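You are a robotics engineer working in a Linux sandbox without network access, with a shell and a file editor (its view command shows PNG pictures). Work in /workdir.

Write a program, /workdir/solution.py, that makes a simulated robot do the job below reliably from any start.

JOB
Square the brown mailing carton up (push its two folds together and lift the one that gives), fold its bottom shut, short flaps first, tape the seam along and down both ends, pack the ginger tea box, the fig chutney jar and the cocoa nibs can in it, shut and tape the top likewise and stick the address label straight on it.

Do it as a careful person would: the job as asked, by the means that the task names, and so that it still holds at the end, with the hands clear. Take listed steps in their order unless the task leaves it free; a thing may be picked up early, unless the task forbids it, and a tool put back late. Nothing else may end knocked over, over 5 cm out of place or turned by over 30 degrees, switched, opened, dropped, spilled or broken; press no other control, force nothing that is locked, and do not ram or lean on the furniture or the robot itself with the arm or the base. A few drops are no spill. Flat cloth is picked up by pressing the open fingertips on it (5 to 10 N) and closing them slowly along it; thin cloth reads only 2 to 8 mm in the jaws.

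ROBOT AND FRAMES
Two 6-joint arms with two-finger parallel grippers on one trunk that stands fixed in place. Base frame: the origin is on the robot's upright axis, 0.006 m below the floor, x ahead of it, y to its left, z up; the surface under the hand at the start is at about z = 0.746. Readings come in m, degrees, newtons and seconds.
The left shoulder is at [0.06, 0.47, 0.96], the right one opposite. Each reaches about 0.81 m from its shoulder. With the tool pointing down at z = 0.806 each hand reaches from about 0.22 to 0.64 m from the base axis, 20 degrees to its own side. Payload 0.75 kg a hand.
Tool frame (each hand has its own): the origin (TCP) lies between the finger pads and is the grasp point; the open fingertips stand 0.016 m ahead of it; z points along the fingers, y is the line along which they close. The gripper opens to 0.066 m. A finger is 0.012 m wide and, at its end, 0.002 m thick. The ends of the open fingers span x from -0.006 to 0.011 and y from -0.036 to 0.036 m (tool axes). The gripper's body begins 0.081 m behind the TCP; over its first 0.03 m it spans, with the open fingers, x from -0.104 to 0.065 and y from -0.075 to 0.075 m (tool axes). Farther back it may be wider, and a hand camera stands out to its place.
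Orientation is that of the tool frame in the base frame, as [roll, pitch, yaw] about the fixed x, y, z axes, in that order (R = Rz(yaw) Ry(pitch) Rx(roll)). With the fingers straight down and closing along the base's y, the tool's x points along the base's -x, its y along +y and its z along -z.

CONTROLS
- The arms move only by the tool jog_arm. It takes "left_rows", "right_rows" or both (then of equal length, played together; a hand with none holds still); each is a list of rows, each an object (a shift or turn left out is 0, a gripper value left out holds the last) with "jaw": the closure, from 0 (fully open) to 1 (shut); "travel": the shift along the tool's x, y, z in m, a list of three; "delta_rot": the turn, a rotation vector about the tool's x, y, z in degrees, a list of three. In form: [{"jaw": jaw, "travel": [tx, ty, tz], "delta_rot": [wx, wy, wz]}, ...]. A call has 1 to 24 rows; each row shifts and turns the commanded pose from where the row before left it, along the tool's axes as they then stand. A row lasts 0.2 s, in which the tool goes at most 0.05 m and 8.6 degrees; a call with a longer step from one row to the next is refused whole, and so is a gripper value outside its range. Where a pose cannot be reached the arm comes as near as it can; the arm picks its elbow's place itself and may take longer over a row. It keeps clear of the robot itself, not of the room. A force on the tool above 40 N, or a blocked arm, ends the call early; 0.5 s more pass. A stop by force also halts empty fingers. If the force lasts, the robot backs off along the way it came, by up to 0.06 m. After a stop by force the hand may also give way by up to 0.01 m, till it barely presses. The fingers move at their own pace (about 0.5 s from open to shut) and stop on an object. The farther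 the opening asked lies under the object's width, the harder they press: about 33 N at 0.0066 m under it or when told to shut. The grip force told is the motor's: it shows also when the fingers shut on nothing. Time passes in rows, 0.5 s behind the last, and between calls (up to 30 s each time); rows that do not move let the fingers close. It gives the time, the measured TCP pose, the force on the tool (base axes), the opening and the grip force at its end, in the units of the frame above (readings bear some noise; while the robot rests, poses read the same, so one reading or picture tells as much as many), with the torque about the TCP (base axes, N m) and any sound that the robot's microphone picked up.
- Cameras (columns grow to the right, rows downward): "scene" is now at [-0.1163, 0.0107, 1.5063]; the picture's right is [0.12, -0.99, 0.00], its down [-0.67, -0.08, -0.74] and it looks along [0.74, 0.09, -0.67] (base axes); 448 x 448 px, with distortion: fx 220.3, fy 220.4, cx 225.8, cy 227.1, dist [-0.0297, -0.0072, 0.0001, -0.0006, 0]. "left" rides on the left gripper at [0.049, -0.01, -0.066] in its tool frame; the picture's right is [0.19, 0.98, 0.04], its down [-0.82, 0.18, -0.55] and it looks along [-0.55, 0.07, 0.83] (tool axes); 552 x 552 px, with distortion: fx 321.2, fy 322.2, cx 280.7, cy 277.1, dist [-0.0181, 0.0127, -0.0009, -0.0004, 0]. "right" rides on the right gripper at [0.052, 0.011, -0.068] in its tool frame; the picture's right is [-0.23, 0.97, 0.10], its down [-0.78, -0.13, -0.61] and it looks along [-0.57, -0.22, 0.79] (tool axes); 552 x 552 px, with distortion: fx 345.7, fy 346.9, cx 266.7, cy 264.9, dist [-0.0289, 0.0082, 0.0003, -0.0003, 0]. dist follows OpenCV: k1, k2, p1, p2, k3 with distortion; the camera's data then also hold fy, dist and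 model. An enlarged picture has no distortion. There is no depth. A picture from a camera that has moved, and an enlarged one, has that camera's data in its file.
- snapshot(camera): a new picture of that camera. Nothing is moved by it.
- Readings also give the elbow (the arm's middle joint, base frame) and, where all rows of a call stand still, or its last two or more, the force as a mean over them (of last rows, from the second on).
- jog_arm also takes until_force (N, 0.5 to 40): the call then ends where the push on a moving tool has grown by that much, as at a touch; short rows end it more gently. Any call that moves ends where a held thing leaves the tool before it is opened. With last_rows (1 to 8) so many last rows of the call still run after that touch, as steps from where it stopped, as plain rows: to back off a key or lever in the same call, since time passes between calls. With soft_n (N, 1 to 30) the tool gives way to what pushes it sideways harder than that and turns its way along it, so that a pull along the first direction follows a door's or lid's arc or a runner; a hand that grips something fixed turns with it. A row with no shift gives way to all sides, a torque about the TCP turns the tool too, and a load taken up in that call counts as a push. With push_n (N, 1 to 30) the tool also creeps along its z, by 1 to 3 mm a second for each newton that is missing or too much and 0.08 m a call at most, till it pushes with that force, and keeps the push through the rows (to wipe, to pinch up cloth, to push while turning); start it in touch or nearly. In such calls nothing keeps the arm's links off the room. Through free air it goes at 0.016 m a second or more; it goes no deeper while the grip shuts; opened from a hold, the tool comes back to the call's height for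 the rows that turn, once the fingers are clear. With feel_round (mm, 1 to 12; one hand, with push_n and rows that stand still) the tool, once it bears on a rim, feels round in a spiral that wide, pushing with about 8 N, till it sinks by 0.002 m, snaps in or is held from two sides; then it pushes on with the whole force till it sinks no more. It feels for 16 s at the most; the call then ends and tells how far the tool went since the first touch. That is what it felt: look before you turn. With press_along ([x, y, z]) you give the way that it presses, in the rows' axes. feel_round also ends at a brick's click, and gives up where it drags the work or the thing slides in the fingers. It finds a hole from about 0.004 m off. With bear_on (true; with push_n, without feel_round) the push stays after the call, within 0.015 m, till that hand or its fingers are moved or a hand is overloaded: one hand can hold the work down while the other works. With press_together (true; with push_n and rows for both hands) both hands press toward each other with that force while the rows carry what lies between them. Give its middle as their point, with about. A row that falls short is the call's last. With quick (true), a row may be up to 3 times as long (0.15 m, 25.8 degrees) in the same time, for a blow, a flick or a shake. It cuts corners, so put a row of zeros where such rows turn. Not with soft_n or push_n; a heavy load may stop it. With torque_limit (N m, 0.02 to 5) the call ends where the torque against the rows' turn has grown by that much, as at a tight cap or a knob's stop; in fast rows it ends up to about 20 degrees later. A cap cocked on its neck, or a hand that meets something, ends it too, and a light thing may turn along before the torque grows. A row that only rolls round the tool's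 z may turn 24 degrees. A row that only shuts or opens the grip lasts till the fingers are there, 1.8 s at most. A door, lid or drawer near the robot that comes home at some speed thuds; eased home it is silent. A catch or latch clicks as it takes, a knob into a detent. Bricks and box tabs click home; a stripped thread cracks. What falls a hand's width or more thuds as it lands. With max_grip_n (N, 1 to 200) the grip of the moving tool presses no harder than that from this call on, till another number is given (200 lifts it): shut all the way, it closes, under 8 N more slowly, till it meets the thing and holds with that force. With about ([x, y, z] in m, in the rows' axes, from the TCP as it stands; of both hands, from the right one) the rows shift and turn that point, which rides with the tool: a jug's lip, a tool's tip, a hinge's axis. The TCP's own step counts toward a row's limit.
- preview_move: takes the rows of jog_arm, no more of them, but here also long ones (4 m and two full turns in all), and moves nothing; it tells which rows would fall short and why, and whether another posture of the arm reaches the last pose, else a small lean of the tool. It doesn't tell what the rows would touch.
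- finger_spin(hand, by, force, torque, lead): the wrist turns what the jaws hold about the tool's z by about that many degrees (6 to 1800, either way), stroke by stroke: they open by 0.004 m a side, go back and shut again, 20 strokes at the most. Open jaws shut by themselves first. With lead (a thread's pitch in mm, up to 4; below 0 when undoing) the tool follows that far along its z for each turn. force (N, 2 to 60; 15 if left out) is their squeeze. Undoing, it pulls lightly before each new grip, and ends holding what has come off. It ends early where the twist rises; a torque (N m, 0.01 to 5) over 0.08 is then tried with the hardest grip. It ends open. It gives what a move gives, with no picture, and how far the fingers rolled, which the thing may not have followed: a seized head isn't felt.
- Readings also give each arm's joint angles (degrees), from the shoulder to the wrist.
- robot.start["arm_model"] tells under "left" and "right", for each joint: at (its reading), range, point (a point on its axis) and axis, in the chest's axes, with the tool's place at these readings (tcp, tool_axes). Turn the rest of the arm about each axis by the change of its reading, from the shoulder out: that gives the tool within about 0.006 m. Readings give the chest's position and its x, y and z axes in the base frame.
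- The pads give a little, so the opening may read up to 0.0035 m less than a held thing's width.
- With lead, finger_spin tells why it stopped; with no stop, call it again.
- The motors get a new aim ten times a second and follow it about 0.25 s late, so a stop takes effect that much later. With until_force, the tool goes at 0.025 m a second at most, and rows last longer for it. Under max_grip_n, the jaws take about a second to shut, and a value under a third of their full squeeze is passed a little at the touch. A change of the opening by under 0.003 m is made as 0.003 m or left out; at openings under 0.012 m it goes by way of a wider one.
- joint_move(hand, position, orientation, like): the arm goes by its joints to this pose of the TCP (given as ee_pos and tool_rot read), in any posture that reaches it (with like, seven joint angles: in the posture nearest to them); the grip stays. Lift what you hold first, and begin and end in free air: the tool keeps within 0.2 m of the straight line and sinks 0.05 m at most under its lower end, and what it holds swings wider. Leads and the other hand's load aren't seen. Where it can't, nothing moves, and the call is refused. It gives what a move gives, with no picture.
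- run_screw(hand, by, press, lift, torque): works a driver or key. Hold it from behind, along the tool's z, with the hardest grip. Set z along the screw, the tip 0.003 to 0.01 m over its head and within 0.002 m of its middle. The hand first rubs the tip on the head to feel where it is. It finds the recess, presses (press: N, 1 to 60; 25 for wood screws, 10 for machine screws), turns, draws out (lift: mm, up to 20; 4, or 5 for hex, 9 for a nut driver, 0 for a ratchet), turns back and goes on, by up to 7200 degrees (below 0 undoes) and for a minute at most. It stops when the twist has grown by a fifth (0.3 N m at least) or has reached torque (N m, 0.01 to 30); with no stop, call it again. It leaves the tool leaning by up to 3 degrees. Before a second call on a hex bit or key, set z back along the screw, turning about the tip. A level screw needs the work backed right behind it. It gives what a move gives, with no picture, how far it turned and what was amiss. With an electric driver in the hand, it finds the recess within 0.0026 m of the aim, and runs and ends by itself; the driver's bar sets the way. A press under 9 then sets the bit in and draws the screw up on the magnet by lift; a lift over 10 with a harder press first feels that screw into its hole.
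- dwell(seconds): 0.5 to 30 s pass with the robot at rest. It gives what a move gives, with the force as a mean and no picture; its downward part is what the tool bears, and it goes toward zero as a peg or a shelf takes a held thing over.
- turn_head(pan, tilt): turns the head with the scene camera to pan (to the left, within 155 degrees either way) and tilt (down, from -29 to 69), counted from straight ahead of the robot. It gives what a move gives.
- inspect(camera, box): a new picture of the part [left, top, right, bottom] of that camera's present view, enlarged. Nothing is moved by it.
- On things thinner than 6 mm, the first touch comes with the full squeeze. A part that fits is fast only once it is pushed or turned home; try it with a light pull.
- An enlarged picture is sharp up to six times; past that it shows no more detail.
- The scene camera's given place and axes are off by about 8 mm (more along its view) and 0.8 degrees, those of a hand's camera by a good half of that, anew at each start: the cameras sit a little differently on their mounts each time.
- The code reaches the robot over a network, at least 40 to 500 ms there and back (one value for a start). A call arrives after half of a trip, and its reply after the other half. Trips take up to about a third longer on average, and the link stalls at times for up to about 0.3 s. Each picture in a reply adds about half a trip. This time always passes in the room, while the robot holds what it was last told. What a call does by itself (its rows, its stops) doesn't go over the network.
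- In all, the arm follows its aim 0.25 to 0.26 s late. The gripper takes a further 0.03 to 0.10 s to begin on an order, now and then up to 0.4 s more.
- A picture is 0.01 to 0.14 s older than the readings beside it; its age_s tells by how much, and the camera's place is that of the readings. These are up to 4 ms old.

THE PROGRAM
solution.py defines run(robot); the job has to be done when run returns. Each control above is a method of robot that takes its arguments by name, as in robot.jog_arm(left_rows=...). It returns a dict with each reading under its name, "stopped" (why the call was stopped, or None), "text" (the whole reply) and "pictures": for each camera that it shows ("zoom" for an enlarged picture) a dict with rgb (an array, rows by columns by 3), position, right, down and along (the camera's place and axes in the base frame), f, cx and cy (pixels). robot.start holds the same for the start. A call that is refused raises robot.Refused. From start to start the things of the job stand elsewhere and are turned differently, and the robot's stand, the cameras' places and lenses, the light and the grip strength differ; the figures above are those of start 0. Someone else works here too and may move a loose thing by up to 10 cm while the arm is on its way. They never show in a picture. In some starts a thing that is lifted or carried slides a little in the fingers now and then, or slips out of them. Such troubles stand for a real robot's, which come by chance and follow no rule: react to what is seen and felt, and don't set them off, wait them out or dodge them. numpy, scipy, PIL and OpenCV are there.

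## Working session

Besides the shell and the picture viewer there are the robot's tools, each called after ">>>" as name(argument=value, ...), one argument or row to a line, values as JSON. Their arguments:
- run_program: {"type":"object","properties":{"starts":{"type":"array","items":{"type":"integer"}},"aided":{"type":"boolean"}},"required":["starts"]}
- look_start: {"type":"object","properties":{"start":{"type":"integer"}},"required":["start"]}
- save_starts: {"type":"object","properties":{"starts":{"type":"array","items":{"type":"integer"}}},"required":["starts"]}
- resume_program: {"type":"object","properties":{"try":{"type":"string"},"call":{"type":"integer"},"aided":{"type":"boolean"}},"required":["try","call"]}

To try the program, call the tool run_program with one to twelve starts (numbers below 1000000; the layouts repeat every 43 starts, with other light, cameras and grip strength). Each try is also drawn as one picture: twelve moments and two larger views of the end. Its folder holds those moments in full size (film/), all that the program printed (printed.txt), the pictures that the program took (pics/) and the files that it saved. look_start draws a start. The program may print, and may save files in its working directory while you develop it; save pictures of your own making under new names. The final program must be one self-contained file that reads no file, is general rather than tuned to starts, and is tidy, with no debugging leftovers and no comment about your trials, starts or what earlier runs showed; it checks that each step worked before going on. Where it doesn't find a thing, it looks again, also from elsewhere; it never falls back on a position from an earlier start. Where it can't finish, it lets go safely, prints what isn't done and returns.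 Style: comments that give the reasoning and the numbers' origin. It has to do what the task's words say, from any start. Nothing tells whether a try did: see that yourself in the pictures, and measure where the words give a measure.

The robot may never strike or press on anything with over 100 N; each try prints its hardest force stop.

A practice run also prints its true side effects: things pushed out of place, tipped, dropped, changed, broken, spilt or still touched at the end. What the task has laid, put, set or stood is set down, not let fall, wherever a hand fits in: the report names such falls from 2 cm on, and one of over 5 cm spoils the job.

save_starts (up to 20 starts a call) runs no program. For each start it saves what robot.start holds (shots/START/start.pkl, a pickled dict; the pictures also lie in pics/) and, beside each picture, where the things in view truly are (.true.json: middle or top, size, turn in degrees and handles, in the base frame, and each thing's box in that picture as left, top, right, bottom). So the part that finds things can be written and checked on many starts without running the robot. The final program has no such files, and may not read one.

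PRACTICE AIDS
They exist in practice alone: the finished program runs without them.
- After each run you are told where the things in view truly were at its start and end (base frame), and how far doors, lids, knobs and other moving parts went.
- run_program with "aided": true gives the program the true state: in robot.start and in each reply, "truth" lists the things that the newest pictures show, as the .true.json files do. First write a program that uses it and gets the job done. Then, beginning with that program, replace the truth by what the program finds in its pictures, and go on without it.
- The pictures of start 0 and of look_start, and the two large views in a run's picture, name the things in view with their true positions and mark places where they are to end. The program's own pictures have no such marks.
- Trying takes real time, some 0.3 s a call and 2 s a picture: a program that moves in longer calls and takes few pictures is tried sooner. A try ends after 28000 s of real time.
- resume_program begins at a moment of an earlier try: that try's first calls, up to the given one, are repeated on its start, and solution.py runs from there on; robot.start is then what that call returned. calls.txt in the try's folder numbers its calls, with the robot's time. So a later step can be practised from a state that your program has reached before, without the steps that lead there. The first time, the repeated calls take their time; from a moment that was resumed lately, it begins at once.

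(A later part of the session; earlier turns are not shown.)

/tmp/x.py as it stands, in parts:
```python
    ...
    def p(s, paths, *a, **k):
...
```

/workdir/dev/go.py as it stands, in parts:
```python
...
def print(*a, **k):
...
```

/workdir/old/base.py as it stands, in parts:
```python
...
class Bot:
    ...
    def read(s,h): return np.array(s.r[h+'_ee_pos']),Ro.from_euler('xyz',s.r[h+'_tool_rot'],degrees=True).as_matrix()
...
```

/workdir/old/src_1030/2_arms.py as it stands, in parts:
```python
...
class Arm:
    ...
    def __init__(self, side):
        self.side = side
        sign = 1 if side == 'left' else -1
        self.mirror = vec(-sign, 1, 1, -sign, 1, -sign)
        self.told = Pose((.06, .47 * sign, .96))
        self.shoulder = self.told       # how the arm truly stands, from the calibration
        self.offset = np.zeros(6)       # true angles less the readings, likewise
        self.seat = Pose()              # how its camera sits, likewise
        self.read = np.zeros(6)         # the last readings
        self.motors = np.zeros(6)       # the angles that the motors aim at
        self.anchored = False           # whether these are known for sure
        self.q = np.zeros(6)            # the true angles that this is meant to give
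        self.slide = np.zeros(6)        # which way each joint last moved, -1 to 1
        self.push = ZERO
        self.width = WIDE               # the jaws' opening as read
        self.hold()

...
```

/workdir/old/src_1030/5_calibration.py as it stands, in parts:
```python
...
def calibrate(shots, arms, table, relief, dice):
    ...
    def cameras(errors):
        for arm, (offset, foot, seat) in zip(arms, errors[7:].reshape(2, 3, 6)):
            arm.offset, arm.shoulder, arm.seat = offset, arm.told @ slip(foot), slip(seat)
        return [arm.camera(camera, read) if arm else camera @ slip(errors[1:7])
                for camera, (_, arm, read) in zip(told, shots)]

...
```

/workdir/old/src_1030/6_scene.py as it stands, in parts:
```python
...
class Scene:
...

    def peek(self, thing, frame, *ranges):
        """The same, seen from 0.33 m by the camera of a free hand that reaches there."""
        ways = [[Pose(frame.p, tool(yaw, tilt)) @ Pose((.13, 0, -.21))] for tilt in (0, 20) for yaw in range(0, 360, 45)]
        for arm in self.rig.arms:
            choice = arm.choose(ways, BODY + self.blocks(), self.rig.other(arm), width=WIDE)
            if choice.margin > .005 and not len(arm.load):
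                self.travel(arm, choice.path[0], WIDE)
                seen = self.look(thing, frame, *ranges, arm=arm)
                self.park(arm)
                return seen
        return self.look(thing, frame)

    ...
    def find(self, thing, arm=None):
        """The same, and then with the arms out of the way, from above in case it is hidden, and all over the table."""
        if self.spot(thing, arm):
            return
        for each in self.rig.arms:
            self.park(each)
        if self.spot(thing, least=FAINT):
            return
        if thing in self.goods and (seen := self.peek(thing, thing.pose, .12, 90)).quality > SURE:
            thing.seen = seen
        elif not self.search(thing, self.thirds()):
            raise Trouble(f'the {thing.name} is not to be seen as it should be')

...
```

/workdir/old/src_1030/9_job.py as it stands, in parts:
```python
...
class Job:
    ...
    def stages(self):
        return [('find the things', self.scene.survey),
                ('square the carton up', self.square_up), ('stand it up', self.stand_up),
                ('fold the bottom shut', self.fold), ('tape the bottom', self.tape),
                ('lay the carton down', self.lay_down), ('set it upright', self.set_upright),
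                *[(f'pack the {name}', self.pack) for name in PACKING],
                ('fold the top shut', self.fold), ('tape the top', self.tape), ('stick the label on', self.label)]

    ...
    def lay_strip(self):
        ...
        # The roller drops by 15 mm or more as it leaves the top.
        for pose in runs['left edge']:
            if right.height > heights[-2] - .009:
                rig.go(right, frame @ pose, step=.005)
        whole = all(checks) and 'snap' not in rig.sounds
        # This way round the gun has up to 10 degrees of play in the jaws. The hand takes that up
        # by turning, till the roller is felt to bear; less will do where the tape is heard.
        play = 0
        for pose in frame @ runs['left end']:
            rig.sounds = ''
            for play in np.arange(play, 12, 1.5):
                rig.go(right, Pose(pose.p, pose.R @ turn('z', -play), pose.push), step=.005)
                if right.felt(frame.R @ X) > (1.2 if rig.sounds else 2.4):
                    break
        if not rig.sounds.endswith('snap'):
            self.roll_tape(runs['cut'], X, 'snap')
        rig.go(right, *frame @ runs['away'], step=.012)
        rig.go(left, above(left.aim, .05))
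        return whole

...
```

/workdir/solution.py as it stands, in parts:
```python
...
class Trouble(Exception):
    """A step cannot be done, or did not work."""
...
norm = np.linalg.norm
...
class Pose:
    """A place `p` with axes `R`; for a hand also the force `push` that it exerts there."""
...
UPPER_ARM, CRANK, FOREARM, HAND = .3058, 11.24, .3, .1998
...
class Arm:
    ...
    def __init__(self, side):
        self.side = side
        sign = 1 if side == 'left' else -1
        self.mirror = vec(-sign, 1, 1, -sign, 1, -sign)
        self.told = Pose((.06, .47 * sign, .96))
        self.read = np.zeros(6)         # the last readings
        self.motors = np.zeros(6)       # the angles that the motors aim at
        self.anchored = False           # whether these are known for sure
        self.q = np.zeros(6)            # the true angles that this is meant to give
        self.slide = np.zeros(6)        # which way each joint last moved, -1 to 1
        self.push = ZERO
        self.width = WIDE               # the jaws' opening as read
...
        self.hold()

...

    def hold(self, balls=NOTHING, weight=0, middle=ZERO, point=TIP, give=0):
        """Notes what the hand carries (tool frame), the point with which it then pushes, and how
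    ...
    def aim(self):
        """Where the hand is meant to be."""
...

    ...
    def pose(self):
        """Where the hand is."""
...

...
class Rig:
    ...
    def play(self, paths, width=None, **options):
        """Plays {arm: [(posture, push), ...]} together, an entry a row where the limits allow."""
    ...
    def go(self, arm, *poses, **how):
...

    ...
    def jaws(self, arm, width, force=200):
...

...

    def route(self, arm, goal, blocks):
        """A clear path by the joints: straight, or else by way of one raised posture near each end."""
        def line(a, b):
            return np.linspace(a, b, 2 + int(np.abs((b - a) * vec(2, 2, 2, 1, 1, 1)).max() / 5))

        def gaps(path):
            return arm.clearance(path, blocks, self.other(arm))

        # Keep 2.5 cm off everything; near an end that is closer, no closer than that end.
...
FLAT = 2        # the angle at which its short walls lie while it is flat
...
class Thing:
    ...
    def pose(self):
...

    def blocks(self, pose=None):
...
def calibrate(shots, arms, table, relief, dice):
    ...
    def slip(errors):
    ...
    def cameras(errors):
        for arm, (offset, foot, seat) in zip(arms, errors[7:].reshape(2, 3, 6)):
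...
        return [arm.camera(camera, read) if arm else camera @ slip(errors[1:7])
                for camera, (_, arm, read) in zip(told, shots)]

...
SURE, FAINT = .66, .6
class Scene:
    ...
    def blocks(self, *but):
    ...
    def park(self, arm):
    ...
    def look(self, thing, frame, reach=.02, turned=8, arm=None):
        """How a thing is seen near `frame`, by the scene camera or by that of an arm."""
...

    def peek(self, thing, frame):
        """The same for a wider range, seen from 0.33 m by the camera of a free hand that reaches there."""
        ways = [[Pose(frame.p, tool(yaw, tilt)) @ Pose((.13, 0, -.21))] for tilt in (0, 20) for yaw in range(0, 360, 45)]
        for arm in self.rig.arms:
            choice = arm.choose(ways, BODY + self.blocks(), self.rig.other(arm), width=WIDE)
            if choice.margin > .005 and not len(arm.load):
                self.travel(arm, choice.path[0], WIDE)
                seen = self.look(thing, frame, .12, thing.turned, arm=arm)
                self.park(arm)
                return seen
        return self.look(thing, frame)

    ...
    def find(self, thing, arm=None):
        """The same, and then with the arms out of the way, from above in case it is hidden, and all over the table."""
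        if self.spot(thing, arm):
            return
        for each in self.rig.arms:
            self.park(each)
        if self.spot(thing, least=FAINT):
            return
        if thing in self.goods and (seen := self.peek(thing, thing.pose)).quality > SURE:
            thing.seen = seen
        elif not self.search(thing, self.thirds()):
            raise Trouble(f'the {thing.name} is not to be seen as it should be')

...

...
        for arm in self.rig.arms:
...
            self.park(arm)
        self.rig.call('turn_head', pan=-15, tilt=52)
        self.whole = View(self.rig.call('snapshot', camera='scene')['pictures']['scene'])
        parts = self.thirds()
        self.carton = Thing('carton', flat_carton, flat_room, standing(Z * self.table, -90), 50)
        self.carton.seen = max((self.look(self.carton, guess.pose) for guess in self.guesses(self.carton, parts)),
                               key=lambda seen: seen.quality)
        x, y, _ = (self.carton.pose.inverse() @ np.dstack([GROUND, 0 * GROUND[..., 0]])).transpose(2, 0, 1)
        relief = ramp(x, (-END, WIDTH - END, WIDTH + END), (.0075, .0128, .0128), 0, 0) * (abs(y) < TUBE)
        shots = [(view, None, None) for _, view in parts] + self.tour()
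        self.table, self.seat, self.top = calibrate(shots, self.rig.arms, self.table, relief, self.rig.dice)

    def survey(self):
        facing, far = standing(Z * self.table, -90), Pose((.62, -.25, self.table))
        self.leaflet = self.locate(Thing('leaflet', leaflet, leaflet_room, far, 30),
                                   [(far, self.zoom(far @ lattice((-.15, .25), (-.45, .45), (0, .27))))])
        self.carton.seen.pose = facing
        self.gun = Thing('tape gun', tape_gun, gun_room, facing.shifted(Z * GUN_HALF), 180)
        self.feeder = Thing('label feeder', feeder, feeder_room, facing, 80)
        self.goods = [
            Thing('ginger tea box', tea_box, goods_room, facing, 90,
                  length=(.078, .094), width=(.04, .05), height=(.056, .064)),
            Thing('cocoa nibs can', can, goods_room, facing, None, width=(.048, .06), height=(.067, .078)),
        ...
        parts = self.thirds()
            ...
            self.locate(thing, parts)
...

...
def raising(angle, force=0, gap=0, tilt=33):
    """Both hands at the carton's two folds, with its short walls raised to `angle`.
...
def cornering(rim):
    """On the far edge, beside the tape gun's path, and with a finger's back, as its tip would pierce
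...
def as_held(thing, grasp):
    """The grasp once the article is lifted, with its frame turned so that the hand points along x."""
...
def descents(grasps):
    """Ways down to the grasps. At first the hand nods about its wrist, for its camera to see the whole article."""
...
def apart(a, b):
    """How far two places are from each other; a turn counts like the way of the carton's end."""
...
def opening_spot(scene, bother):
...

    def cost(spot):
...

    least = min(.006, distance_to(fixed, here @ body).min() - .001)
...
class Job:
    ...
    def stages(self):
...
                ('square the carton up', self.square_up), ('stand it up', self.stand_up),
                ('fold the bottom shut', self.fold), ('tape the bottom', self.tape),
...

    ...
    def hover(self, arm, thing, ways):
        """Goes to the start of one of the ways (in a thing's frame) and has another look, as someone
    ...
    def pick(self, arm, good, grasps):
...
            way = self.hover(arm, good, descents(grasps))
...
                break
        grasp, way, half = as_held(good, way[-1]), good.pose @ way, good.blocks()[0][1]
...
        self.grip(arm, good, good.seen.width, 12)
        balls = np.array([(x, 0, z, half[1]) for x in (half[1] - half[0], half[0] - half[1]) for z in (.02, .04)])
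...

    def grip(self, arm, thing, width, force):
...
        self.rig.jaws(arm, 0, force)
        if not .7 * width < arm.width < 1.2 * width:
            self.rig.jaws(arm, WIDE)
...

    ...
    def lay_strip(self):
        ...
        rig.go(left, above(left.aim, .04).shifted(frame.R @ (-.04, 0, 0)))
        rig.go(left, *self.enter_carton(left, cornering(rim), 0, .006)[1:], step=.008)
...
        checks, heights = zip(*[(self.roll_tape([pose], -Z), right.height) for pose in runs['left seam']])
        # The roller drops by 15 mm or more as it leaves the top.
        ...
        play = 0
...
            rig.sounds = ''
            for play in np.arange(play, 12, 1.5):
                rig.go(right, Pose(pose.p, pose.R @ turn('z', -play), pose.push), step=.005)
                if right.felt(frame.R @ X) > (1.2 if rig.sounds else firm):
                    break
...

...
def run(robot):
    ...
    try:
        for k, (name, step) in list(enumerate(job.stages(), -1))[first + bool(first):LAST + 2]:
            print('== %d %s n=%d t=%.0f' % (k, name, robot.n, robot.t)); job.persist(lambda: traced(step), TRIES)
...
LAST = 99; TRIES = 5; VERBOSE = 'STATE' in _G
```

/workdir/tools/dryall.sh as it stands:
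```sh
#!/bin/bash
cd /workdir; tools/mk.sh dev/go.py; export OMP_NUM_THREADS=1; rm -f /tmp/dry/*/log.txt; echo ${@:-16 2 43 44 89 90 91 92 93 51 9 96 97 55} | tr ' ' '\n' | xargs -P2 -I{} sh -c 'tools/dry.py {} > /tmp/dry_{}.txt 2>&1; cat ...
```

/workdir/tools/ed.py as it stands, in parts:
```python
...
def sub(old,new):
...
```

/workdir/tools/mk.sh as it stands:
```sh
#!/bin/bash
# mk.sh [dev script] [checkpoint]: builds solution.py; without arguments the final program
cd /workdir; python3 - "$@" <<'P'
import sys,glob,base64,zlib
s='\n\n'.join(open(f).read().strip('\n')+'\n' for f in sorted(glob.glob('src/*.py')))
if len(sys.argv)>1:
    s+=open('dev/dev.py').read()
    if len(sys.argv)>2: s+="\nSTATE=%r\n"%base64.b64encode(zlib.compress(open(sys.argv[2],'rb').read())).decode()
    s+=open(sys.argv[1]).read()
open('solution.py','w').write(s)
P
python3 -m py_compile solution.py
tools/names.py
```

```bash
cd /workdir && python3 - <<'E'
import sys; sys.path.insert(0,'tools')
from ed import *
# calibration is a stage of its own, and starts from the told values
sub("""        return [('find the things', self.scene.survey),
""","""        return [('calibrate the arms', self.scene.take_bearings), ('find the things', self.scene.survey),
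""")
sub('''    def survey(self):
        """Calibrates cameras and arms, and finds the things."""
        for arm in self.rig.arms:
            self.park(arm)
''','''    def take_bearings(self):
        """Calibrates cameras and arms, starting from their told places."""
        for arm in self.rig.arms:
            arm.correct()
            self.park(arm)
''')
sub("""self.rig.dice)

        facing, far =""","""self.rig.dice)

    def survey(self):
        facing, far =""")
sub("""        self.shoulder = self.told       # how the arm truly stands, from the calibration
        self.offset = np.zeros(6)       # true angles less the readings, likewise
        self.seat = Pose()              # how its camera sits, likewise
""","")
sub("""        self.hold()

    def hold(""",'''        self.correct()
        self.hold()

    def correct(self, offset=0, foot=Pose(), seat=Pose()):
        """Notes the true angles less the readings, and how the arm and its camera truly sit."""
        self.offset, self.shoulder, self.seat = offset, self.told @ foot, seat

    def hold(''')
sub("arm.offset, arm.shoulder, arm.seat = offset, arm.told @ slip(foot), slip(seat)","arm.correct(offset, slip(foot), slip(seat))")
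# a peek always takes in the surroundings
sub("    def peek(self, thing, frame, *ranges):\n        \"\"\"The same, seen","    def peek(self, thing, frame):\n        \"\"\"The same for a wider range, seen")
sub("self.look(thing, frame, *ranges, arm=arm)","self.look(thing, frame, .12, thing.turned, arm=arm)")
sub("self.peek(thing, thing.pose, .12, 90)","self.peek(thing, thing.pose)")
# a last look on the way down
sub("""        way = self.hover(arm, good, descents(grasps))
        grasp, way, half = as_held(good, way[-1]), good.pose @ way, good.blocks()[0][1]
        self.rig.go(arm, *way[1:], step=.012)
""","""        for _ in range(2):      # it may still be moved while the hand comes down
            way = self.hover(arm, good, descents(grasps))
            self.rig.go(arm, good.pose @ way[1], step=.012)
            seen = self.scene.look(good, good.pose, arm=arm)
            if seen.quality > FAINT and apart(seen.pose, good.pose) < .015:
                break
        grasp, way, half = as_held(good, way[-1]), good.pose @ way, good.blocks()[0][1]
        self.rig.go(arm, way[-1], step=.012)
""")
sub("""        self.rig.jaws(arm, 0, force)
        if not .7""","""        if arm.pose.p[2] > arm.aim.p[2] + .012:
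            raise Trouble(f'a finger has come down on top of the {thing.name}')
        self.rig.jaws(arm, 0, force)
        if not .7""")
sub("""    def cost(spot):
        return 0 if spot is here else bother + .03 * apart(spot, here)
""","""    def cost(spot):
        # A tightly folded arm is so stiff that its hand jams on the table.
        span = norm(spot @ raising(FLAT)[1] @ (-HAND * Z) - arms[1].shoulder.p)
        return .4 * max(0, .28 - span) + (0 if spot is here else bother + .03 * apart(spot, here))
""")
sub("""        for pose in frame @ runs['left end']:
""","""        for pose, firm in zip(frame @ runs['left end'], (2.4, 3.6, 3.6)):
""")
sub("(1.2 if rig.sounds else 2.4)","(1.2 if rig.sounds else firm)")
sub("""    def route(self""",'''    def ease(self, arm):
        """Stops making up for the elbow's friction: on a stretched arm it reads as half of the 40 N that end a move."""
        arm.slide[2] = 0
        self.play({arm: [(arm.q, arm.push)]})

    def route(self''')
sub("""cornering(rim), 0, .006)[1:], step=.008)
""","""cornering(rim), 0, .006)[1:], step=.008)
        rig.ease(left)
""")
# dev: keep the stage numbers
sub("list(enumerate(job.stages()))[first:LAST + 1]:","list(enumerate(job.stages(), -1))[first + bool(first):LAST + 2]:")
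E
sed -i "s/sorted(glob.glob(R+'\/ck\*.pkl'))\[0\]/sorted(glob.glob(R+'\/ck01*.pkl'))[0]/" tools/lb.py; tools/dryall.sh 16 97 9 92 2>&1 | tail -12; tools/mk.sh; python3 -m pyflakes solution.py 2>&1 | head -5; grep -n "  spot" /tmp/dry/{16,97,9,92}/log.txt | tail -12 | cut -c1-80
```

```text
== dry 16: 314 calls, 26 pics, sim 922 s, cpu 13 s
== dry 97: 340 calls, 26 pics, sim 968 s, cpu 14 s
== dry 92: 342 calls, 24 pics, sim 926 s, cpu 12 s
== dry 9: 342 calls, 30 pics, sim 974 s, cpu 14 s
python3.13: No module named pyflakes
/tmp/dry/16/log.txt:2:  spot (0.365 -0.215 -76) 0.010 ['gin'] 4s
/tmp/dry/16/log.txt:3:  spot (0.412 -0.103 -83) 0.013 ['gin', 'fig'] 1s
/tmp/dry/16/log.txt:9:  spot (0.412 -0.103 -83) 0.013 [] 0s
/tmp/dry/97/log.txt:2:  spot (0.380 -0.200 -72) 0.006 ['gin', 'coc', 'fig'] 4s
/tmp/dry/97/log.txt:3:  spot (0.364 -0.230 -76) 0.013 ['fig', 'tap'] 1s
/tmp/dry/97/log.txt:16:  spot (0.364 -0.230 -76) 0.013 [] 0s
/tmp/dry/9/log.txt:2:  spot (0.350 -0.215 -76) 0.010 ['gin', 'coc', 'fig'] 3s
/tmp/dry/9/log.txt:3:  spot (0.406 -0.187 -83) 0.013 ['gin', 'fig'] 1s
/tmp/dry/9/log.txt:11:  spot (0.406 -0.187 -83) 0.013 [] 0s
/tmp/dry/92/log.txt:2:  spot (0.365 -0.170 -68) 0.002 ['gin', 'coc', 'fig'] 4s
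/tmp/dry/92/log.txt:3:  spot (0.332 -0.238 -90) 0.013 ['gin', 'fig'] 0s
/tmp/dry/92/log.txt:12:  spot (0.332 -0.238 -90) 0.013 [] 0s
```

```bash
cd /workdir && tools/mk.sh dev/go.py && python3 - <<'E'
import ast,builtins
src=open('/workdir/solution.py').read(); G={}; exec(compile(src,'s','exec'),G)
print([n for n,_ in list(enumerate(['cal','survey','sq'],-1))[0:101]], 'take_bearings' in vars(G['Scene']))
E
sed -n '/def take_bearings/,/self.carton.seen.pose = facing/p' src/6_scene.py
```

```text
[-1, 0, 1] True
    def take_bearings(self):
        """Calibrates cameras and arms, starting from their told places."""
        for arm in self.rig.arms:
            arm.correct()
            self.park(arm)
        self.rig.call('turn_head', pan=-15, tilt=52)
        self.whole = View(self.rig.call('snapshot', camera='scene')['pictures']['scene'])
        parts = self.thirds()
        self.carton = Thing('carton', flat_carton, flat_room, standing(Z * self.table, -90), 50)
        self.carton.seen = max((self.look(self.carton, guess.pose) for guess in self.guesses(self.carton, parts)),
                               key=lambda seen: seen.quality)
        x, y, _ = (self.carton.pose.inverse() @ np.dstack([GROUND, 0 * GROUND[..., 0]])).transpose(2, 0, 1)
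        relief = ramp(x, (-END, WIDTH - END, WIDTH + END), (.0075, .0128, .0128), 0, 0) * (abs(y) < TUBE)
        shots = [(view, None, None) for _, view in parts] + self.tour()
        self.table, self.seat, self.top = calibrate(shots, self.rig.arms, self.table, relief, self.rig.dice)

    def survey(self):
        facing, far = standing(Z * self.table, -90), Pose((.62, -.25, self.table))
        self.leaflet = self.locate(Thing('leaflet', leaflet, leaflet_room, far, 30),
                                   [(far, self.zoom(far @ lattice((-.15, .25), (-.45, .45), (0, .27))))])
        self.carton.seen.pose = facing
```

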